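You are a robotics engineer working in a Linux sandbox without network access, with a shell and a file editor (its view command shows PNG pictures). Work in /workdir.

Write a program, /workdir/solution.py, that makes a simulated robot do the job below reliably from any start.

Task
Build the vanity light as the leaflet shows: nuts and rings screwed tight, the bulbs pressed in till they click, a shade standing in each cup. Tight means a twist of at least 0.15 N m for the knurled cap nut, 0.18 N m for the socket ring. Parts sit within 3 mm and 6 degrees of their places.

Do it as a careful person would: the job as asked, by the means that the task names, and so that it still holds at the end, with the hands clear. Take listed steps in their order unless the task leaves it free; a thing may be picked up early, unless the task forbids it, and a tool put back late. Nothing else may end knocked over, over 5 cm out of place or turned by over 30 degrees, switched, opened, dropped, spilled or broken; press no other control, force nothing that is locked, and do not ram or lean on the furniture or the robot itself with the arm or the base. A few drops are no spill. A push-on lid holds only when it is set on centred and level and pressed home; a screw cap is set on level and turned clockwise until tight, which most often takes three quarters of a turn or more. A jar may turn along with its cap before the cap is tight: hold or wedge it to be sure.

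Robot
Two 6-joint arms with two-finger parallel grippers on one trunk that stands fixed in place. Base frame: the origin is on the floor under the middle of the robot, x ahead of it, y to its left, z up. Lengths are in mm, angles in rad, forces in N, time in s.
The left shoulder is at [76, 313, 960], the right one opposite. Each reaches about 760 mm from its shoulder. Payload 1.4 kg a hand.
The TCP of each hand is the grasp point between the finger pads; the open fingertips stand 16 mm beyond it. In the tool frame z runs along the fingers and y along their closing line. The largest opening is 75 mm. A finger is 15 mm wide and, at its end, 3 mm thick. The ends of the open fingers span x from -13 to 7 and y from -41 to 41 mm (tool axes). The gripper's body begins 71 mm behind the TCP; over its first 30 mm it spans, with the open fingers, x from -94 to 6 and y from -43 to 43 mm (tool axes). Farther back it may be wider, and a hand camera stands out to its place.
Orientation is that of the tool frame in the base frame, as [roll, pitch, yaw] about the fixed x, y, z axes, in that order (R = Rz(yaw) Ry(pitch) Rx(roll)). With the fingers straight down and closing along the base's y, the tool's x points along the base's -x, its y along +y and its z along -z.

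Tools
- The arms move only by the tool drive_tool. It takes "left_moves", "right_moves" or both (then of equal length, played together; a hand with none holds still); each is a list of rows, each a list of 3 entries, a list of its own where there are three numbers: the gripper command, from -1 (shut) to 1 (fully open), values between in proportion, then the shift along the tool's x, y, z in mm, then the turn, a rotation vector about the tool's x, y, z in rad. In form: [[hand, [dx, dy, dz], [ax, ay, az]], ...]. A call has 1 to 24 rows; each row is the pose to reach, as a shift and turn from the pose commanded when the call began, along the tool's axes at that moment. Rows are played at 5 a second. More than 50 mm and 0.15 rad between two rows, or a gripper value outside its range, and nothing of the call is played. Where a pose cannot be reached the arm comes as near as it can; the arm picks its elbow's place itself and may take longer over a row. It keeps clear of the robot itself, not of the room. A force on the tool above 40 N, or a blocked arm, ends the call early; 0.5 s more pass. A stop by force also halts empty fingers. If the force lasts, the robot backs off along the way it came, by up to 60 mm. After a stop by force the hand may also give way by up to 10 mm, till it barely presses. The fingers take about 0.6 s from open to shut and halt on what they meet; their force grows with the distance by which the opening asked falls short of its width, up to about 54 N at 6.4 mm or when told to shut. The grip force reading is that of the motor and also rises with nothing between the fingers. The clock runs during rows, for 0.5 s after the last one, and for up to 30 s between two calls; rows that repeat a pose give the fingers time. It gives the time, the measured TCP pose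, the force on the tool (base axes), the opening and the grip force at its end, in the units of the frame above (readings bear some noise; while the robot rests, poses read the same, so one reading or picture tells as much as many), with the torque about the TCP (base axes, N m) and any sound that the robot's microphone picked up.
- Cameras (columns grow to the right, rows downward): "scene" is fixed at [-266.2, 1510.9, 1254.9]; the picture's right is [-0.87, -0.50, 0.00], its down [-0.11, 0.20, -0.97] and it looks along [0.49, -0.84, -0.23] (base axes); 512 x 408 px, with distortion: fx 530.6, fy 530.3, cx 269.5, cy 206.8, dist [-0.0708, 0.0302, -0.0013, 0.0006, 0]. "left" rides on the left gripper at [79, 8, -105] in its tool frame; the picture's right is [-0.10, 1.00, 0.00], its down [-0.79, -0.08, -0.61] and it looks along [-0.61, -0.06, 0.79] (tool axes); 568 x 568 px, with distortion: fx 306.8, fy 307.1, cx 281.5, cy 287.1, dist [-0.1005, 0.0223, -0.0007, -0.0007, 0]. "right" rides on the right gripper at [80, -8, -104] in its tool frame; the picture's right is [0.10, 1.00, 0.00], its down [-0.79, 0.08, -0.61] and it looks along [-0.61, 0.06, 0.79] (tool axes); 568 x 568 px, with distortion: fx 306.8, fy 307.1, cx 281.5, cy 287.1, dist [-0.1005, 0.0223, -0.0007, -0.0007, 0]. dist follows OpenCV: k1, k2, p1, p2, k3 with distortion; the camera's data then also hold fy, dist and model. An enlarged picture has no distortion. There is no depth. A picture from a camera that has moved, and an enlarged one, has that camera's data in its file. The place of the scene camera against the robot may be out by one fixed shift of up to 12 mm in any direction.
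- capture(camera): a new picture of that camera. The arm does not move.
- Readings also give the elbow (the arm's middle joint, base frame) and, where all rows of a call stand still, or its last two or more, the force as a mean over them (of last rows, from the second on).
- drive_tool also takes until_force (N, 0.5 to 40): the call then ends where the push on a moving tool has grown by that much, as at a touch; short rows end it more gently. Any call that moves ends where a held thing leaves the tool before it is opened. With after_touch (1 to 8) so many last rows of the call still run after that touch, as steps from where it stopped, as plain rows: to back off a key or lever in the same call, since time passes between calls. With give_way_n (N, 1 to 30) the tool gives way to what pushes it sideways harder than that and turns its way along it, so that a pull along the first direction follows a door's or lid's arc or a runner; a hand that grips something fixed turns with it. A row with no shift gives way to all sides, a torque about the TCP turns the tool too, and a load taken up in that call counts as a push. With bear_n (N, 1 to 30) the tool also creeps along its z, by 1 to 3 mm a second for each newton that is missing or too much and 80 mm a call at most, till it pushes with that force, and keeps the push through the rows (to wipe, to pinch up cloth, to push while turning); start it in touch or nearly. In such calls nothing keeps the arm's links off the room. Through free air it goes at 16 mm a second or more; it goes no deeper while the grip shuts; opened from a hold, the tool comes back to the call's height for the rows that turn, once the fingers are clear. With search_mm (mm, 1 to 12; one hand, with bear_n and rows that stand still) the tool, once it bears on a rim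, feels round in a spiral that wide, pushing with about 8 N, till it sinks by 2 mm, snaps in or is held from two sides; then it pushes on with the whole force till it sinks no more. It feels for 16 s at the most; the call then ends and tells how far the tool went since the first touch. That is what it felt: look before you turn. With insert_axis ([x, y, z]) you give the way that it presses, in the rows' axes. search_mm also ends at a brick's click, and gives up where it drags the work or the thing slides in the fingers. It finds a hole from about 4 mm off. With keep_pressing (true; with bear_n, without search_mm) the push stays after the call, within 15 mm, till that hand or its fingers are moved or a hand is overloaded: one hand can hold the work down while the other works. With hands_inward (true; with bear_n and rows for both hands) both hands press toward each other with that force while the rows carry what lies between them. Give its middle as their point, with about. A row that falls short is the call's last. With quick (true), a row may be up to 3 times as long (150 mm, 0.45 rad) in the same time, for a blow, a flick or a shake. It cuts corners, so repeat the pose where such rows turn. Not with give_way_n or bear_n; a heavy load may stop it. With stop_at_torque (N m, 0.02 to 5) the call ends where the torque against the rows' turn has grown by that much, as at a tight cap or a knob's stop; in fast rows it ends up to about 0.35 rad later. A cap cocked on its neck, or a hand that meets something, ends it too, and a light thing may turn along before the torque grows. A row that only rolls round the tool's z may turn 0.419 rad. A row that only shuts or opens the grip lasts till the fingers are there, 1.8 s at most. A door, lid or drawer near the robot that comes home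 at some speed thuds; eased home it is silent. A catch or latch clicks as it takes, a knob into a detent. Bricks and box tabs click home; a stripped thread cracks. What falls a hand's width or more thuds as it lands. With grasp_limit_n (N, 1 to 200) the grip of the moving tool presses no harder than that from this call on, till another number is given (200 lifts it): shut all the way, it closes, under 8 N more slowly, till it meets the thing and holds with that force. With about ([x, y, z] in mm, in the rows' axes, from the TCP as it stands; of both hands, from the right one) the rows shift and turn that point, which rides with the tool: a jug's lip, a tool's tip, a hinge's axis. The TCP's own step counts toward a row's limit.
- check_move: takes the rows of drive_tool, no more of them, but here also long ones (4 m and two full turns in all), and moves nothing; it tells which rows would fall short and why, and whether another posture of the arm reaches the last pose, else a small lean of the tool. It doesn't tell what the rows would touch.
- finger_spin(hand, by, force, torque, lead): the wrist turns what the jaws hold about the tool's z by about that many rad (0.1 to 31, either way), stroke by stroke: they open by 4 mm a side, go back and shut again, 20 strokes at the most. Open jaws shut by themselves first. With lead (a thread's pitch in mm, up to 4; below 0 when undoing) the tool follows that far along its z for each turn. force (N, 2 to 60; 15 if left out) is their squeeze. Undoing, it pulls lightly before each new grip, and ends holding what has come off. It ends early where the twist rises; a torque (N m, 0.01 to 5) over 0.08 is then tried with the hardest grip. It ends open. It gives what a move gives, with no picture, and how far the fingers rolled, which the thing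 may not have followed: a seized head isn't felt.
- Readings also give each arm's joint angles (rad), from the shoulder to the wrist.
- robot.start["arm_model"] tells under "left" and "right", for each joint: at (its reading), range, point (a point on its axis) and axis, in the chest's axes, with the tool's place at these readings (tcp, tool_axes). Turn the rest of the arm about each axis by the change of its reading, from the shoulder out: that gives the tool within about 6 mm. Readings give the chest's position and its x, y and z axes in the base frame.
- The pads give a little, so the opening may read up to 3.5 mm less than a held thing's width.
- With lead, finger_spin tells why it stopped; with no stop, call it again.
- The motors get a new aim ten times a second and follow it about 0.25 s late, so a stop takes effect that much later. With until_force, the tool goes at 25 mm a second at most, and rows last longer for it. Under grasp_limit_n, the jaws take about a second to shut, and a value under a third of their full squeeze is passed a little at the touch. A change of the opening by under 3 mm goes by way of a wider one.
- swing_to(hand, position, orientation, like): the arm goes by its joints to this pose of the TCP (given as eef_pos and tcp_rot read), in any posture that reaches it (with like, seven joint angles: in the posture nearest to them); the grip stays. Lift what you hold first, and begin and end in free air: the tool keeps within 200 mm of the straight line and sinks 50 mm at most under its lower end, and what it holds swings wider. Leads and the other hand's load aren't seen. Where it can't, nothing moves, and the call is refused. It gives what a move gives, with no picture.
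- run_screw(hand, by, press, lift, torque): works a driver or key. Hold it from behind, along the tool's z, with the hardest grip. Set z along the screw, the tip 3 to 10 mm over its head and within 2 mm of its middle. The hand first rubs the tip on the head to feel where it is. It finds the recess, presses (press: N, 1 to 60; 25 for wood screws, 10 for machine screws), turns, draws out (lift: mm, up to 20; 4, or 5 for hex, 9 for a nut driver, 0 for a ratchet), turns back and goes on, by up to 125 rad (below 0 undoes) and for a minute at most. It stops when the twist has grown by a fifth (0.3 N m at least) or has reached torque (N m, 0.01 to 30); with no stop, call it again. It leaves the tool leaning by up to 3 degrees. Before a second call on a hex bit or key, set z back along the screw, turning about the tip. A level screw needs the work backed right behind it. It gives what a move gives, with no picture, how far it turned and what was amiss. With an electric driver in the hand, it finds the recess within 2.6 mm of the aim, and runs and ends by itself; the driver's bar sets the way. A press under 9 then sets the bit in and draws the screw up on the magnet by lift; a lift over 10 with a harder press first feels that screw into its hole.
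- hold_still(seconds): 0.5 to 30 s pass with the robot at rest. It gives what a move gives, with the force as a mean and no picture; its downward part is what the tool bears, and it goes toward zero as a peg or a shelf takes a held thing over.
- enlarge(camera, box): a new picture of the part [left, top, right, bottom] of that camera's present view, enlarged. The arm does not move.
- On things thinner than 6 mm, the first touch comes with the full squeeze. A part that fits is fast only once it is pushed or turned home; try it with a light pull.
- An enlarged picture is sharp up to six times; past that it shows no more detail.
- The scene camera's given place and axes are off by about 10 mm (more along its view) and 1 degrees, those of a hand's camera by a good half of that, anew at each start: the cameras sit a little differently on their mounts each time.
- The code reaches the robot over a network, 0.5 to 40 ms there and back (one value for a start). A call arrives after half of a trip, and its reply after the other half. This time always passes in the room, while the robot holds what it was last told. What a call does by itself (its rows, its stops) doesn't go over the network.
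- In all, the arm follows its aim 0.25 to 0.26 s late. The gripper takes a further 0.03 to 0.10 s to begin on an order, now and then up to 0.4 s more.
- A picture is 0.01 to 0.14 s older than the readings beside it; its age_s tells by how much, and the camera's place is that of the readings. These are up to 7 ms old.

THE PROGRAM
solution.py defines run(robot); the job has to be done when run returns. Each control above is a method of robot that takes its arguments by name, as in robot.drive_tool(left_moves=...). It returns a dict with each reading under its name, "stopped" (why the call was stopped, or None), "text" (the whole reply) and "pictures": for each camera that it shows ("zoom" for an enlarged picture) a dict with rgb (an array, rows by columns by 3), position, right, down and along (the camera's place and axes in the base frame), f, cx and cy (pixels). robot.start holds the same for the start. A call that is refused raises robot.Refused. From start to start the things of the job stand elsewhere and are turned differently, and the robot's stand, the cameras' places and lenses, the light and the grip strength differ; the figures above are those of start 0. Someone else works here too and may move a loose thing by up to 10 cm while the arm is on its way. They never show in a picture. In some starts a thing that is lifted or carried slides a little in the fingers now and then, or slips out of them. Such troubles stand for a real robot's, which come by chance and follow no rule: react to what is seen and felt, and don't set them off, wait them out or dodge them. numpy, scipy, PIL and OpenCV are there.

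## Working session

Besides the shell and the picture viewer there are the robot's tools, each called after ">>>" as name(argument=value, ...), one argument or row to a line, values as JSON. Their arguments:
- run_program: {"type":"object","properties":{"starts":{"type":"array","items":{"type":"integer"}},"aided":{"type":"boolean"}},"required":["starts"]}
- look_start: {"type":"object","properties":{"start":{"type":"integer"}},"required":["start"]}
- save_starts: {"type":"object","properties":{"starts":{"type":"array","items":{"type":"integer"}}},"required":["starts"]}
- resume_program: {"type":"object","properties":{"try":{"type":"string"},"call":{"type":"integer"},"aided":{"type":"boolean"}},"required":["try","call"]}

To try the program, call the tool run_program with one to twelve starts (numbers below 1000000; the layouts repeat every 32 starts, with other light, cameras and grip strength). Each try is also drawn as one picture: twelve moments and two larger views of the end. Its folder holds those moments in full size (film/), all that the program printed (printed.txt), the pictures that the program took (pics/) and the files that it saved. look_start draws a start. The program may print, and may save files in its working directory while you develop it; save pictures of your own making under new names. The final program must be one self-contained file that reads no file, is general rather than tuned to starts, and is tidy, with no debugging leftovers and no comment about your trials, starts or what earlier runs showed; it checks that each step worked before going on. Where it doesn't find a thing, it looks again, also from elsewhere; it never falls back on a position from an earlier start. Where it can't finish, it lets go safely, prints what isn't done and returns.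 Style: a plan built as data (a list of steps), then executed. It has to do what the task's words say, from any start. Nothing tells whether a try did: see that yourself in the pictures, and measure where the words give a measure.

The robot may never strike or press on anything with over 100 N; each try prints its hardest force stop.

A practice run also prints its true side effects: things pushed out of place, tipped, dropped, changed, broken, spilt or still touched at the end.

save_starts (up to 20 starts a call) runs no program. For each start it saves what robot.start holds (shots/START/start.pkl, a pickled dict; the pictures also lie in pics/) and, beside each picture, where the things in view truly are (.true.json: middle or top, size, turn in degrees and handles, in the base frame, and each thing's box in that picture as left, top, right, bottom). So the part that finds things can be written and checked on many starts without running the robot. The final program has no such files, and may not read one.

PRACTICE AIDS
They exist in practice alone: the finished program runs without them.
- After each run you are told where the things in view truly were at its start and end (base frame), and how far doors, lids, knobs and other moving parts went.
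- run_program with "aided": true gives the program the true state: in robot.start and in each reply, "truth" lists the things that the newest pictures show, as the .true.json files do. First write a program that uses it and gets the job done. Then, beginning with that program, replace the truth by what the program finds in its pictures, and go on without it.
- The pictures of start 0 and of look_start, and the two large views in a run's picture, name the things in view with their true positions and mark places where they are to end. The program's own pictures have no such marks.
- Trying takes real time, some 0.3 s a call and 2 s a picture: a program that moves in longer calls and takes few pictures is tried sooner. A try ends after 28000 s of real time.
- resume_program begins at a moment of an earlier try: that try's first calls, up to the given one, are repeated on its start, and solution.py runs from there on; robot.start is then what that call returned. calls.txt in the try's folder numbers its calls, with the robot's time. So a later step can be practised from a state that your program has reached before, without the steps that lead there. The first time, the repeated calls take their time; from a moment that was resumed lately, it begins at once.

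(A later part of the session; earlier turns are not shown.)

View /workdir/view/m.png

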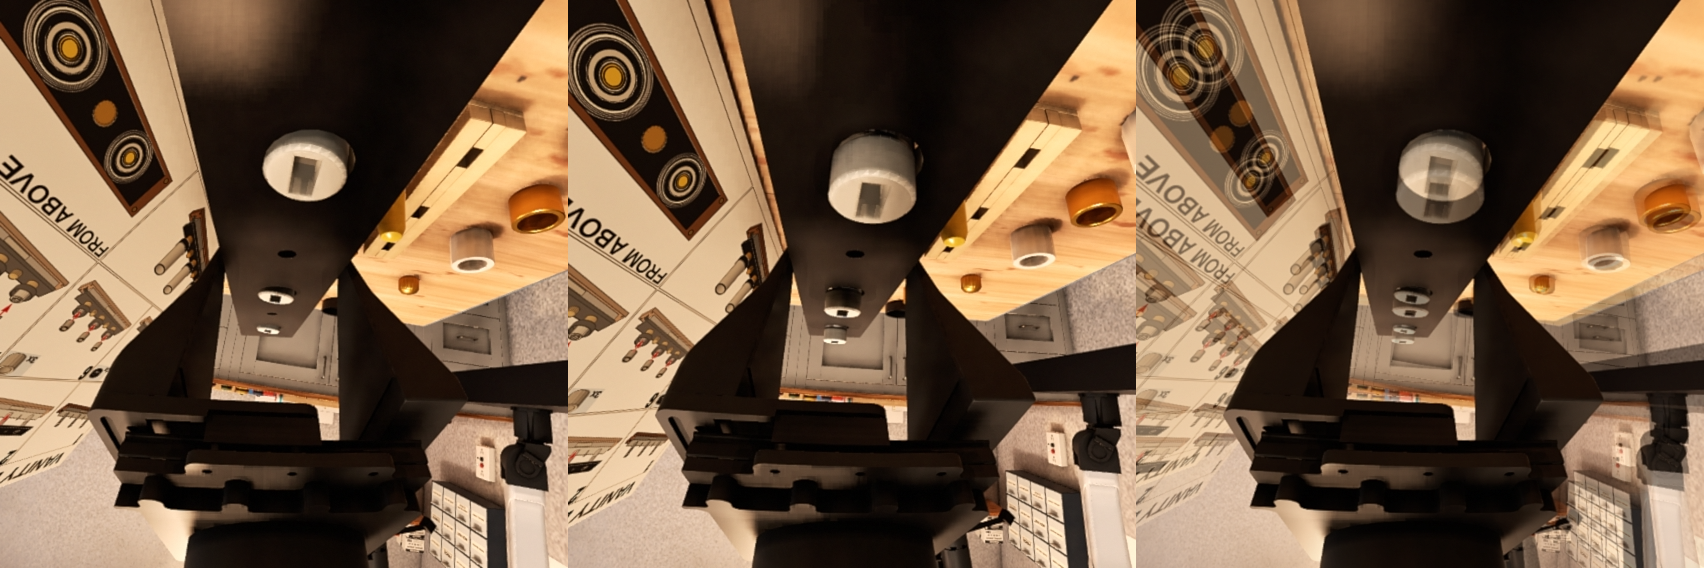

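```bash
cd /workdir/dev; wc -l src/*.py; cat src/a_geometry.py src/d_belief.py
```

```text
   174 src/a_geometry.py
   255 src/b_shapes.py
   154 src/c_vision.py
    98 src/d_belief.py
   294 src/e_arm.py
   122 src/f_scene.py
   224 src/g_survey.py
   279 src/h_planning.py
   435 src/i_skills.py
    79 src/j_plan.py
  2114 total
"""Builds the three-lamp vanity light.

The hand cameras find the parts by the outlines of their known shapes. One
Kalman filter holds the poses of all things together with the errors of both
arms, so every picture also calibrates the robot. The job itself is the list
PLAN at the end. Lengths are in mm, angles in rad, forces in N.
"""
from collections import Counter, namedtuple
from contextlib import suppress
from itertools import permutations, product

import cv2
import numpy as np
from scipy.spatial import ConvexHull
from scipy.spatial.distance import cdist
from scipy.spatial.transform import Rotation

cv2.setNumThreads(1)

TABLE_HEIGHT = 740.0
AHEAD, LEFT, UP = np.eye(3)


class Trouble(Exception):
    """A step did not go as planned; it may work when tried again."""


class Slip(Trouble):
    """What the fingers held has moved in them or left them."""


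# --------------------------------------------------------------------------
# Poses and twists
# --------------------------------------------------------------------------

def turn(vector):
    """Rotation matrices of rotation vectors."""
    vector = np.array(vector, float)
    matrices = Rotation.from_rotvec(vector.reshape(-1, 3)).as_matrix()
    return matrices.reshape(vector.shape[:-1] + (3, 3))


def about(axis, angle):
    return turn(np.multiply.outer(angle, axis))


def pose(position=(0, 0, 0), rotation=np.eye(3)):
    count = np.broadcast_shapes(np.shape(position)[:-1], np.shape(rotation)[:-2])
    result = np.zeros(count + (4, 4))
    result[..., :3, :3] = rotation
    result[..., :3, 3] = position
    result[..., 3, 3] = 1
    return result


def inverse(frame):
    rotation = np.swapaxes(frame[..., :3, :3], -1, -2)
    return pose(-(rotation @ frame[..., :3, 3:])[..., 0], rotation)


def carry(frame, points):
    """Points of a frame (or of a stack of frames) in its parent's axes."""
    moved = points @ np.swapaxes(frame[..., :3, :3], -1, -2)
    return moved + (frame[:3, 3] if frame.ndim == 2 else frame[..., None, :3, 3])


def shifted(frame, shift):
    return pose(shift) @ frame


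def twisted(twist):
    """The pose reached by a shift and a rotation vector."""
    return pose(twist[..., :3], turn(twist[..., 3:]))


def twist_of(frame):
    return np.r_[frame[:3, 3], Rotation.from_matrix(frame[:3, :3]).as_rotvec()]


def difference(wanted, actual):
    """The shift and the rotation vector, in the parent's axes, from one pose to another."""
    return twist_of(pose(wanted[:3, 3] - actual[:3, 3], wanted[:3, :3] @ actual[:3, :3].T))


def adjoint(frame):
    """Maps twists in a frame's axes to twists in its parent's axes."""
    rotation = frame[:3, :3]
    result = np.zeros((6, 6))
    result[:3, :3] = result[3:, 3:] = rotation
    result[:3, 3:] = np.cross(frame[:3, 3], rotation.T).T
    return result


def length(vectors):
    return np.sqrt(np.einsum('...i,...i', vectors, vectors))


def unit(vectors):
    return vectors / (length(vectors)[..., None] + 1e-12)


def tool_axes(heading, tilt, lean=0.0):
    """Fingers down, tilted outward along the heading, then leant to a side."""
    return about(UP, heading) @ about(AHEAD, lean) @ about(-LEFT, tilt) @ np.diag([-1.0, 1.0, -1.0])


# --------------------------------------------------------------------------
# Arm geometry. Joints: base yaw, shoulder, elbow, wrist pitch, swing, roll.
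# --------------------------------------------------------------------------

SHOULDER_OUT, UPPER_ARM, FOREARM, WRIST_DROP = 20.0, 264.0, np.array([245.0, 0.0, 60.0]), 74.0
WRIST_TO_TCP = np.array([44.0, 0.0, 166.3])
STRAIGHT_ELBOW = -np.arctan2(FOREARM[0], FOREARM[2])
JOINT_LOW = np.array([-1.9, -1.45, STRAIGHT_ELBOW + 0.16, -3.04, -1.47, -2.0])
JOINT_HIGH = np.array([1.9, 1.95, 1.35, -0.1, 1.47, 2.0])
DOWNWARD = np.diag([-1.0, 1.0, -1.0])


def chain(joints):
    """Tool pose and each joint's point and axis, seen from the arm's mount."""
    q = np.moveaxis(np.asarray(joints), -1, 0)
    plane = about(UP, q[0])
    upper, fore, wrist = plane @ about(LEFT, np.cumsum(q[1:4], 0))
    swung = wrist @ about(AHEAD, q[4])
    axes = swung @ about(UP, q[5]) @ DOWNWARD
    shoulder = plane[..., 0] * SHOULDER_OUT
    elbow = shoulder + upper[..., 2] * UPPER_ARM
    knuckle = elbow + fore @ FOREARM
    centre = knuckle - wrist[..., 2] * WRIST_DROP
    points = np.stack([0 * shoulder, shoulder, elbow, knuckle, centre, centre], -2)
    hinges = np.stack([plane[..., 2]] + [plane[..., 1]] * 3 + [wrist[..., 0], swung[..., 2]], -2)
    return pose(centre + axes @ WRIST_TO_TCP, axes), points, hinges


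def joint_twists(joints):
    """The tool's twist for a unit turn of each joint, seen from the mount."""
    _, points, hinges = chain(joints)
    return np.vstack([np.cross(points, hinges).T, hinges.T])


def joints_for(tool, least_bend=0.0):
    """Joints for tool poses seen from the mount; the tool falls short where the elbow would have to be straighter."""
    axes = tool[..., :3, :3]
    centre = tool[..., :3, 3] - axes @ WRIST_TO_TCP
    yaw = np.arctan2(centre[..., 1], centre[..., 0])
    wrist = about(UP, -yaw) @ axes @ DOWNWARD
    pitch = np.arctan2(wrist[..., 0, 2], wrist[..., 2, 2])
    swing = -np.arcsin(np.clip(wrist[..., 1, 2], -1, 1))
    roll = np.arctan2(wrist[..., 1, 0], wrist[..., 1, 1])
    out = length(centre[..., :2]) - SHOULDER_OUT + WRIST_DROP * np.sin(pitch)
    up = centre[..., 2] + WRIST_DROP * np.cos(pitch)
    fore = length(FOREARM)
    bend = np.arccos(np.clip((out ** 2 + up ** 2 - UPPER_ARM ** 2 - fore ** 2) / (2 * UPPER_ARM * fore), -1, np.cos(least_bend)))
    shoulder = np.arctan2(out, up) - np.arctan2(fore * np.sin(bend), UPPER_ARM + fore * np.cos(bend))
    elbow = bend + STRAIGHT_ELBOW
    return np.stack([yaw, shoulder, elbow, pitch - shoulder - elbow, swing, roll], -1)


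def joint_room(joints):
    """How far the joints are from the nearest limit; negative beyond it."""
    return np.minimum(joints - JOINT_LOW, JOINT_HIGH - joints).min(-1)


def gravity_torques(joints):
    """The torques (N m) that the arm's own weight puts on its joints."""
    tool, points, hinges = chain(joints)
    hand = tool[..., :3, 3] + tool[..., :3, :3] @ [-35.0, 0.0, -110.0]
    links = [(1, 1.2, points[..., 1:3, :].mean(-2)), (2, 1.0, points[..., 2:4, :].mean(-2)),
             (3, 0.4, points[..., 3:5, :].mean(-2)), (5, 1.0, hand)]
    torques = 0
    for last_joint, mass, centre in links:
        moments = np.cross(centre[..., None, :] - points, -0.00981 * mass * UP)
        torques = torques + (moments * hinges).sum(-1) * (np.arange(6) <= last_joint)
    return torques


# --------------------------------------------------------------------------
# What is believed: a Kalman filter over the poses of things and the arms' errors
# --------------------------------------------------------------------------

class Belief:
    def __init__(self):
        self.covariance = np.zeros((0, 0))
        self.members = []

    def enrol(self, member, size):
        """Adds unknowns that belong to a member and returns their place."""
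        known = len(self.covariance)
        self.covariance = np.pad(self.covariance, (0, size))
        self.members.append(member)
        return slice(known, known + size)

    def renew(self, block, covariance, keep=0.0):
        """Forgets what was known about a block, but for the part to keep."""
        self.covariance[block] *= keep
        self.covariance[:, block] *= keep
        self.covariance[block, block] += (1 - keep ** 2) * covariance

    def relation(self, camera, thing):
        """A thing's pose in a camera's axes, and how its twist depends on the unknowns."""
        sensitivity = adjoint(inverse(thing.pose())) @ (thing.sensitivity() - camera.sensitivity())
        return inverse(camera.pose()) @ thing.pose(), sensitivity

    def learn(self, camera, thing, sighting):
        taken = np.zeros(len(self.covariance))
        for _ in range(3):
            expected, sensitivity = self.relation(camera, thing)
            shared = self.covariance @ sensitivity.T
            gain = shared @ np.linalg.inv(np.eye(6) + sighting.information @ sensitivity @ shared)
            surprise = twist_of(inverse(expected) @ sighting.pose) + sensitivity @ taken
            step = gain @ (sighting.information @ surprise + sighting.gradient) - taken
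            for member in self.members:
                member.absorb(step[member.block])
            taken += step
        self.covariance -= gain @ sighting.information @ shared.T
        self.covariance = (self.covariance + self.covariance.T) / 2


class Frame:
    """An uncertain pose that stands in the room or rides on a parent."""

    def __init__(self, belief, where, spread, parent=None, axes=None):
        self.belief = belief
        self.block = belief.enrol(self, 6)
        self.put(where, spread, parent, axes)

    def put(self, where, spread, parent=None, axes=None):
        """Sets the pose anew; the spread is that of a twist in `axes`, upright ones by default."""
        self.parent = parent
        self.anchor = inverse(parent.pose()) @ where if parent else where
        self.belief.renew(self.block, np.zeros((6, 6)))
        self.loosen(spread, axes)

    def loosen(self, spread, axes=None):
        where = self.pose()
        root = adjoint(inverse(where) @ (pose(where[:3, 3]) if axes is None else axes)) * spread
        self.belief.covariance[self.block, self.block] += root @ root.T

    def spin(self, angle):
        """Turns the frame about its own z."""
        spin = pose(rotation=about(UP, angle))
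        self.anchor, change, covariance = self.anchor @ spin, adjoint(inverse(spin)), self.belief.covariance
        covariance[self.block] = change @ covariance[self.block]
        covariance[:, self.block] = covariance[:, self.block] @ change.T

    def pose(self):
        return self.parent.pose() @ self.anchor if self.parent else self.anchor

    def sensitivity(self):
        """The twist in the room for a unit change of each unknown."""
        result = self.parent.sensitivity() if self.parent else np.zeros((6, len(self.belief.covariance)))
        result[:, self.block] += adjoint(self.pose())
        return result

    def absorb(self, step):
        self.anchor = self.anchor @ twisted(step)


def on_table(shift, yaw=0.002):
    """The spread of a thing that rests on a level surface."""
    return np.array([shift, shift, 0.1, 0.002, 0.002, yaw])


class Thing(Frame):
    def __init__(self, belief, kind, where, spread, parent=None):
        super().__init__(belief, where, spread, parent)
        self.kind, self.shape = kind, SHAPES[kind]
        self.radius = BOUNDS[kind][1]
        self.fitted, self.examined, self.clicked, self.came_from = False, False, False, None

    def middle(self):
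        return carry(self.pose(), BOUNDS[self.kind][0])
```

```bash
cd /workdir/dev; cat src/e_arm.py src/f_scene.py
```

```text
# --------------------------------------------------------------------------
# One arm: where it truly is, and how to move it in spite of its friction
# --------------------------------------------------------------------------

OFFSET_SPREAD = np.array([0.015, 0.015, 0.015, 0.04, 0.04, 0.04])
SAG_SPREAD = np.array([0.001, 0.002, 0.002, 0.007, 0.007, 0.007])  # rad per N m
WOBBLE_SPREAD = np.array([0.0011, 0.0013, 0.0016, 0.002, 0.002, 0.002])  # play and reading noise
FRICTION_LAG = np.array([4.5, 24, 16, 15, 11, 11]) / 1000  # how far a moving joint trails its aim
RESTING_LAG = np.array([0, -3, -3, 0, 0, 0]) / 1000
STIFFNESS = np.array([80, 80, 80, 10, 10, 10])  # N m per rad
SHOULDER = np.array([0, 1, 0, 0, 0, 0]) * 0.1
SMOOTH_JOINTS = np.array([1, 0, 0, 1, 1, 1]) * 0.1  # the shoulder and the elbow stick and then jump
WEIGHTS = {'bar': 1.8, 'shade': 0.8}
ROW_SHIFT, ROW_TURN, ROWS_PER_CALL = 48.0, 0.145, 24


def spaced(waypoints, pace):
    """Joints along a path, one set a row, at most `pace` mm apart and slower at both ends."""
    waypoints = np.array(waypoints)
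    fine = np.vstack([waypoints[:1]] + [np.linspace(a, b, 9)[1:] for a, b in zip(waypoints, waypoints[1:])])
    travel = np.r_[0, np.cumsum(row_sizes(fine) + 1e-9)]
    rows = int(travel[-1] / pace) + 2
    speed = np.minimum(1, np.minimum(np.arange(rows) + 1, rows - np.arange(rows)) / 2)
    marks = np.cumsum(speed) / speed.sum() * travel[-1]
    return np.array([np.interp(marks, travel, column) for column in fine.T]).T


def row_sizes(path):
    """The tool's steps along a path of joints; a turn counts like the shift that takes as long."""
    tools = chain(path)[0]
    steps = inverse(tools[:-1]) @ tools[1:]
    turns = Rotation.from_matrix(steps[:, :3, :3]).magnitude()
    return np.maximum(length(steps[:, :3, 3]), turns * ROW_SHIFT / ROW_TURN)


class Arm:
    """`joints` are as read and `aim` as commanded; `pose` is the tool's believed true pose."""

    def __init__(self, robot, side, belief):
        self.robot, self.side, self.belief = robot, side, belief
        self.sign = 1 if side == 'left' else -1
        self.given_mount = pose((60, 300 * self.sign, 960))
        self.mount = Frame(belief, self.given_mount, (12, 7, 7, 0.01, 0.014, 0.003))
        self.block = belief.enrol(self, 18)
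        self.errors = np.zeros((3, 6))  # offset, sag and wobble of each joint
        belief.renew(self.block, np.diag(np.r_[OFFSET_SPREAD, SAG_SPREAD, WOBBLE_SPREAD] ** 2))
        self.joints, self.opening = self.read_joints(robot.start), robot.start[side + '_grip_width']
        self.aim, self.grip = self.joints, FULL_OPENING
        self.held, self.partner, self.calibrated = None, None, False
        self.refused = np.zeros((0, 6))  # postures beyond which the robot would not go
        self.mishaps = np.zeros((0, 6))  # postures in which the present step went wrong
        picture = robot.start['pictures'][side]
        axes = Rotation.from_matrix(np.c_[picture['right'], picture['down'], picture['along']]).as_matrix()
        lens = self.pose() @ inverse(self.given_pose(self.joints)) @ pose(picture['position'], axes)
        self.wide = View(picture, self)
        self.camera = Frame(belief, lens, (4, 4, 10, 0.006, 0.006, 0.006), self, lens)

    # Where the arm is

    def given_pose(self, joints):
        return self.given_mount @ chain(joints)[0]

    def true_joints(self, joints):
        offset, sag, wobble = self.errors
        return joints + offset + sag * gravity_torques(joints) + wobble

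    def pose(self, joints=None):
        return self.mount.pose() @ chain(self.true_joints(self.joints if joints is None else joints))[0]

    def solve(self, tool, least_bend=0.0):
        """The joint readings at which the tool truly has this pose."""
        true = joints_for(inverse(self.mount.pose()) @ tool, least_bend)
        guess = 2 * true - self.true_joints(true)
        return guess + true - self.true_joints(guess)

    def bulk(self, joints):
        """Centres and radii of a few large balls that hold the whole arm."""
        tool, points, _ = chain(self.true_joints(joints))
        centres = np.concatenate([LINK_BALLS[:, :6] @ points, carry(tool, BULKY_HAND[:, :3])], -2)
        return carry(self.mount.pose(), centres), np.r_[LINK_BALLS[:, 6], BULKY_HAND[:, 3]]

    def balls(self, joints, opening, load=None):
        """Centres and radii of many small balls that fill the arm and its load."""
        tool, points, _ = chain(self.true_joints(joints))
        load = np.zeros((0, 3)) if load is None else load
        hand = np.vstack([HAND_BALLS[:, :3] + np.outer(HAND_BALLS[:, 4], LEFT) * opening / 2, load])
        centres = np.concatenate([LINK_BALLS[:, :6] @ points, carry(tool, hand)], -2)
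        radii = np.r_[LINK_BALLS[:, 6], HAND_BALLS[:, 3] + SPARE_ROOM, np.zeros(len(load))]
        return carry(self.mount.pose(), centres), radii

    def twists(self, joints):
        return adjoint(self.mount.pose()) @ joint_twists(self.true_joints(joints))

    def trimmed(self, riding, wanted, tolerances, leeway):
        """Joints that bring a frame riding on the tool near a pose; each joint moves only by about its leeway."""
        joints = self.joints
        for _ in range(3):
            at = self.pose(joints) @ riding
            slopes = adjoint(pose(-at[:3, 3])) @ self.twists(joints) / np.c_[tolerances]
            gone = slopes @ (joints - self.joints) + difference(wanted, at) / tolerances
            slopes = slopes * leeway
            joints = self.joints + leeway * np.linalg.solve(slopes.T @ slopes + np.eye(6), slopes.T @ gone)
        return joints

    def sensitivity(self):
        result, twists = self.mount.sensitivity(), self.twists(self.joints)
        result[:, self.block] += np.hstack([twists, twists * gravity_torques(self.joints), twists])
        return result

    def absorb(self, step):
        self.errors += step.reshape(3, 6)

    def read_joints(self, reply):
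        """The joints that fit both the angle readings and the pose reading."""
        angles = np.array(reply[self.side + '_joint angles'])[[0, 1, 3, 4, 5, 6]]
        joints = (angles - np.array([0, 0, 1, 1, 1, 0]) * np.pi / 2) * [-self.sign, 1, 1, 1, self.sign, self.sign]
        axes = Rotation.from_euler('xyz', reply[self.side + '_tcp_rot']).as_matrix()
        tool, scale = chain(joints)[0], np.repeat([0.003, 1], 3)
        miss = twist_of(inverse(self.given_mount @ tool) @ pose(reply[self.side + '_eef_pos'], axes)) * scale
        slopes = scale[:, None] * (adjoint(inverse(tool)) @ joint_twists(joints))
        return joints + np.linalg.solve(slopes.T @ slopes + np.eye(6), slopes.T @ miss)

    def assume(self, joints, opening):
        """Takes the arm to be at these joints; the farther it went, the more its wobble changed."""
        moved = length(joints - self.joints)
        keep = np.exp(-moved / 0.3 - min(40 * moved, 0.16))
        self.belief.renew(slice(self.block.stop - 6, self.block.stop), np.diag(WOBBLE_SPREAD ** 2), keep)
        self.errors[2] *= keep
        self.joints, self.opening = joints, opening

    def doubt(self):
        """Allows for the arm being farther from where it is believed than is usual."""
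        wobble = slice(self.block.stop - 6, self.block.stop)
        self.belief.covariance[wobble, wobble] += np.diag(4 * WOBBLE_SPREAD) ** 2

    def note(self, reply):
        self.assume(self.read_joints(reply), reply[self.side + '_grip_width'])
        self.reply = reply

    # How it moves

    def rows(self, aims, grips):
        """The rows of drive_tool that lead from the present aim through these."""
        steps = [twist_of(step) for step in inverse(chain(self.aim)[0]) @ chain(aims)[0]]
        return [[2 * grip / FULL_OPENING - 1, step[:3].tolist(), step[3:].tolist()] for grip, step in zip(grips, steps)]

    def drive(self, aims, grips=None, **options):
        """Commands these joints and openings, a row each; by default the grip stays."""
        rows = np.c_[np.vstack([self.aim, aims]), np.r_[self.grip, [self.grip] * len(aims) if grips is None else grips]]
        rows[:, 2] = np.maximum(rows[:, 2], STRAIGHT_ELBOW + 0.05)
        while (long := np.flatnonzero(row_sizes(rows[:, :6]) > ROW_SHIFT)).size:
            rows = np.insert(rows, long + 1, (rows[long] + rows[long + 1]) / 2, 0)
        for some in np.array_split(rows[1:], (len(rows) - 2) // ROWS_PER_CALL + 1):
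            reply = self.robot.drive_tool(**{self.side + '_moves': self.rows(some[:, :6], some[:, 6])}, **options)
            self.note(reply)
            self.partner.note(reply)
            self.aim, self.grip = some[-1, :6], some[-1, 6]
            if self.held:
                self.held.clicked |= any(sound in reply['text'] for sound in ('snap', 'click'))
                self.held.clicked &= 'heard: pop' not in reply['text']
            if 'out of reach' in reply['text']:
                self.refused = np.vstack([self.refused, self.joints])
            if reply['stopped'] or 'out of reach' in reply['text']:
                self.catch_up()
                self.partner.catch_up()
                if 'left the tool' in reply['text']:
                    raise Slip(f'the {self.side} hand lost its hold')
                raise Trouble(f'the {self.side} arm was stopped: {reply["stopped"] or "out of reach"}')

    def catch_up(self):
        """Commands the arm to just where it is, as a stop leaves the commanded pose unknown."""
        self.aim = self.joints
        position, orientation, angles = (list(self.reply[f'{self.side}_{name}']) for name in ('eef_pos', 'tcp_rot', 'joint angles'))
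        with suppress(self.robot.Refused):
            self.note(self.robot.swing_to(hand=self.side, position=position, orientation=orientation, like=angles))

    def lead(self, joints, force):
        """How far the aim has to lie beyond these joints to bear the load and press with a force."""
        if not self.held:
            return RESTING_LAG
        slopes = self.slopes(self.held.anchor[:3, 3], joints)
        return RESTING_LAG + (force + WEIGHTS.get(self.held.kind, 0.2) * UP) @ slopes / 1000 / STIFFNESS

    def aims(self, path, force=0.0):
        """The aims that make the readings follow these joints: each moving joint is led by its friction lag."""
        at, way, aims = self.joints, np.zeros(6), []
        for joints in path:
            moving = np.abs(joints - at) > 0.0005
            way, at = np.where(moving, np.sign(joints - at), way), np.where(moving, joints, at)
            aims.append(joints + way * FRICTION_LAG + self.lead(joints, force))
        return aims

    def follow(self, path, force=0.0, rest=1):
        aims = self.aims(path, force)
        self.drive(aims + aims[-1:] * rest)

    def go(self, waypoints, pace=36.0, **options):
        self.follow(spaced([self.joints] + list(waypoints), pace), **options)

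    def glide(self, tool, pace=10.0, rest=2, **options):
        """Goes straight to a tool pose."""
        start = self.pose()
        step = twist_of(inverse(start) @ tool)
        self.go(self.solve(start @ twisted(np.outer(np.linspace(0, 1, 5)[1:], step))), pace, rest=rest, **options)

    def steady(self, joints):
        """Shakes the smooth joints free of their friction, ever less, so that they come to rest as asked."""
        joints = np.where(SMOOTH_JOINTS, joints, self.joints)
        shake = np.outer(np.r_[np.linspace(2.0, 0.7, 14) * np.resize([1, 1, -1, -1], 14), 0], FRICTION_LAG * (SMOOTH_JOINTS > 0))
        self.drive(joints + self.lead(joints, 0) + shake)

    def slopes(self, point, joints):
        """How a point that rides on the tool moves with each joint."""
        return (adjoint(pose(-carry(self.pose(joints), point))) @ self.twists(joints))[:3]

    def shoulder_turn(self, depth, joints=None):
        """The change of the joints by which the shoulder alone lowers the tool."""
        return -depth / self.slopes(PINCH, self.joints if joints is None else joints)[2, 1] * (SHOULDER > 0)

    def before_sinking(self, tool, depth):
        joints = self.solve(tool)
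        return self.pose(joints - self.shoulder_turn(depth, joints))

    def sink(self, depth):
        """Lowers the tool by the shoulder alone, and pushes on if friction holds it back."""
        goal = self.joints + self.shoulder_turn(depth)
        self.follow(np.linspace(self.joints, goal, 4)[1:])
        for _ in range(4):
            missing = ((self.pose() - self.pose(goal)) @ pose(PINCH))[2, 3]
            if missing < 1.5:
                return
            self.drive([self.aim + self.shoulder_turn(min(missing, 4))] * 2)

    def drag(self, start, way, distance, push):
        """Sets the carried part down at a posture and slides it along a level way, pushing lightly and shaking."""
        slopes = self.slopes(self.held.anchor[:3, 3], start)
        self.steady(start)
        landed = start + self.lead(start, 0) + FRICTION_LAG * (SHOULDER > 0)
        pushing = start + self.lead(start, -push * UP) + FRICTION_LAG * (SHOULDER > 0)
        onward = np.linalg.pinv(slopes * [1, 1, 0, 1, 0, 0]) @ way
        sway = FRICTION_LAG * [1.6, 0, 0, 0, 1.6 * np.sign(slopes[:, 0] @ slopes[:, 4]), 1.3]
        sliding = pushing + np.outer(np.linspace(0, distance, 17), onward) + np.outer(np.resize([1, 1, -1, -1], 17), sway)
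        self.drive(np.vstack([np.linspace(self.aim, landed, 5)[1:], np.linspace(landed, pushing, 4)[1:], sliding]))

    def wriggle(self, joints, force=0.0):
        """Goes to a posture and pushes down there, while the wrist shakes the carried part free of friction and ledges."""
        share = np.minimum(np.arange(1, 13) / 8, 1)
        lag = np.sign((joints - self.joints).round(3)) * FRICTION_LAG * (SMOOTH_JOINTS == 0)
        lag[1] = FRICTION_LAG[1] if force else lag[1]
        lead = self.lead(joints, -force * UP) + lag
        shake = np.outer([1.6, 1.6, -1.6, -1.6] * 2 + [1.2, -1.2, 0, 0], FRICTION_LAG * (SMOOTH_JOINTS > 0))
        leads = lead + np.outer(np.maximum(1 - 2 * share, 0), self.aim - self.joints - lead)
        self.drive(self.joints + np.outer(share, joints - self.joints) + leads + shake)

    def twist(self):
        """The torque that resists a clockwise turn, seen from above, with the joints' friction in it."""
        return self.reply[self.side + '_wrist_torque'][2]

    def turn_shut(self, path, opening):
        """Shuts the fingers and follows a path; returns the twist at its end, endless if they slipped."""
        aims = [self.aim] + self.aims(spaced(path, 46))
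        try:
            self.drive(aims + aims[-1:], [opening] * (len(aims) + 1), grasp_limit_n=200)
        except Slip:
            return np.inf
        return self.twist()

    def release(self, opening, path=()):
        """Stops pushing, opens the fingers and then follows a path."""
        for _ in range(3):
            aims = self.aims([self.joints, self.joints, *path])
            try:
                return self.drive(aims, [self.grip] + [min(opening, FULL_OPENING)] * (len(aims) - 1))
            except Slip:
                self.grip = min(opening, FULL_OPENING)

    def set_grip(self, opening, force=None):
        self.grip = float(np.clip(opening, 0, FULL_OPENING))
        self.drive([self.aim], **({'grasp_limit_n': force} if force else {}))

    # What it sees

    def picture(self):
        return View(self.robot.capture(camera=self.side)['pictures'][self.side], self)

    def close_up(self, point, span):
        """An enlarged picture of `span` mm around a point."""
        seen, wide = carry(inverse(self.camera.pose()), point), self.wide
        half = np.clip(wide.focal[0] * span / 2 / length(seen), wide.size[0] / 12, wide.size[0] / 2 - 1)
        middle = np.clip(wide.project(seen), half, wide.size - half)
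        box = np.r_[middle - half, middle + half].round().tolist()
        return View(self.robot.enlarge(camera=self.side, box=box)['pictures']['zoom'], self)


# --------------------------------------------------------------------------
# The scene: all things and both arms, what a picture says of them, and what is in the way
# --------------------------------------------------------------------------

FAIR_FIT, GOOD_FIT, SURE_FIT = 0.3, 0.4, 0.56
FAR_ENOUGH, ELBOW_ROOM = 30.0, 15.0
TOUCHABLE = {'table': 3.0, 'base': 1.0, 'bar': 3.0, 'rack': 1.0, 'cup': 1.0}  # a near miss of these is less grave
ROBOT_BODY = Hull(corners_of((-200, -500, 0), (166, 500, 862)))


class Scene:
    def __init__(self, robot):
        self.belief = Belief()
        self.arms = [Arm(robot, side, self.belief) for side in ('left', 'right')]
        self.arms[1].partner, self.arms[0].partner = self.arms
        self.fingers = {arm: Thing(self.belief, 'fingers', arm.pose(), (0.5, 0.2, 0.5, 0.002, 0.004, 0.002), arm)
                        for arm in self.arms}
        self.things = []
        self.base = self.table = None
        self.random = np.random.default_rng(0)

    def add(self, kind, where, spread, parent=None):
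        self.things.append(Thing(self.belief, kind, where, spread, parent))
        return self.things[-1]

    def loose(self):
        return [thing for thing in self.things if thing.kind in HANDLING and not thing.fitted]

    def hands(self, camera):
        return [(hand_shape(arm.opening), inverse(arm.pose()) @ camera) for arm in self.arms]

    def blockers(self, camera, middle, radius, leave_out=None):
        """The things that may hide a ball from a camera, each with the camera's pose in its axes."""
        eye, sight = camera[:3, 3], middle - camera[:3, 3]
        found = []
        for thing in self.things:
            centre = thing.middle()
            share = np.clip((centre - eye) @ sight / (sight @ sight), 0, 1)
            near = length(eye + share * sight - centre) < thing.radius + radius
            if near and thing is not leave_out and (thing is not self.table or eye[2] < thing.pose()[2, 3] + 5):
                found.append((thing.shape, inverse(thing.pose()) @ camera))
        return found

    def sight(self, view, thing, blockers, budget, tries):
        """The best fit of a thing; until one is sure, further tries start from other likely poses."""
        expected, sensitivity = self.belief.relation(view.arm.camera, thing)
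        covariance = sensitivity @ self.belief.covariance @ sensitivity.T
        fits = [track(view, thing.shape, expected, covariance, blockers, budget)]
        for twist in self.random.multivariate_normal(np.zeros(6), covariance, tries - 1):
            if fits[-1] and fits[-1].quality > SURE_FIT:
                break
            fits.append(track(view, thing.shape, expected @ twisted(twist), covariance / 5, blockers, budget))
        return max(filter(None, fits), key=lambda fit: fit.quality, default=None)

    def see_fingers(self, view):
        """Learns where a camera sits on its hand from the open fingers in its picture."""
        sighting = self.sight(view, self.fingers[view.arm], [], 10000, 5)
        if sighting and sighting.quality > SURE_FIT:
            self.belief.learn(view.arm.camera, self.fingers[view.arm], sighting)

    def find_spin(self, view, bulb):
        """Turns the belief of a bulb about its own axis to where its tongue fits a close view best."""
        camera = view.arm.camera.pose()
        expected, blockers = inverse(camera) @ bulb.pose(), self.hands(camera) + self.blockers(camera, bulb.middle(), 40, bulb)
        if (view.outline(bulb.shape, expected, blockers).points[:, 2] < TONGUE - 1).sum() < 18:
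            return
        covariance, options = np.diag([0.5, 0.5, 0.3, 0.02, 0.02, 0.06]) ** 2, []
        for spin in pose(rotation=about(UP, np.arange(-9, 9) * np.pi / 18)):
            if fit := track(view, bulb.shape, expected @ spin, covariance, blockers, 200):
                angle = twist_of(inverse(expected) @ fit.pose)[5]
                options.append((fit.quality + 0.05 * np.exp(-(angle / 0.15) ** 2), angle))
        bulb.spin(max(options, default=(0, 0))[1])

    def observe(self, view, things, budget=5000, tries=1, enough=GOOD_FIT):
        """Learns from one picture; returns how well each thing fitted that should show in it."""
        fits = {}
        for thing in things:
            camera = view.arm.camera.pose()
            blockers = self.hands(camera) + self.blockers(camera, thing.middle(), thing.radius, thing)
            sighting = self.sight(view, thing, blockers, budget, tries)
            if sighting:
                fits[thing] = sighting.quality
                if sighting.quality > enough:
                    self.belief.learn(view.arm.camera, thing, sighting)
        return fits

    def gap_at(self, points):
        """How far points are from the solids on the table."""
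        gaps = [thing.shape.distance(carry(inverse(thing.pose()), points.reshape(-1, 3)))
                for thing in self.things if thing is not self.table]
        return np.min(gaps, 0).reshape(points.shape[:-1])

    def room_at(self, points):
        """Like `gap_at`, but all the space in and over a part counts as taken."""
        gaps = [length((points - thing.middle())[..., :2]) - FOOT_RADIUS[thing.kind]
                for thing in self.things if thing.kind in FOOT_RADIUS]
        return np.min([self.gap_at(points)] + gaps, 0)

    def clearance(self, arm, joints, opening, load=None, company=True):
        """The least gap between an arm and all else, for each set of joints.

        `load` holds points of a carried part in tool axes; `company` says if the other arm counts.
        """
        things = [thing for thing in self.things if thing is not arm.held]
        middles, reaches = np.array([thing.middle() for thing in things]), [thing.radius for thing in things]
        other_centres, other_radii = arm.partner.bulk(arm.partner.joints)
        result = []
        for some in np.array_split(joints, len(joints) // 150 + 1):
            centres, radii = arm.balls(some, opening, load)
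            points, radii = centres.reshape(-1, 3), np.tile(radii, len(some))
            gaps = np.minimum(ROBOT_BODY.distance(points) - radii, FAR_ENOUGH)
            if company:
                gaps = np.minimum(gaps, (cdist(points, other_centres) - other_radii).min(1) - radii - ELBOW_ROOM)
            for thing, near in zip(things, cdist(middles, points) - radii < np.add(reaches, FAR_ENOUGH)[:, None]):
                if near.any():
                    gap = thing.shape.distance(carry(inverse(thing.pose()), points[near])) - radii[near]
                    gaps[near] = np.minimum(gaps[near], gap + TOUCHABLE.get(thing.kind, 0))
            result.append(gaps.reshape(centres.shape[:2]).min(1))
        refused = 150 * cdist(joints, arm.refused).min(1, initial=np.inf) - 15
        return np.minimum(np.concatenate(result), refused)
```

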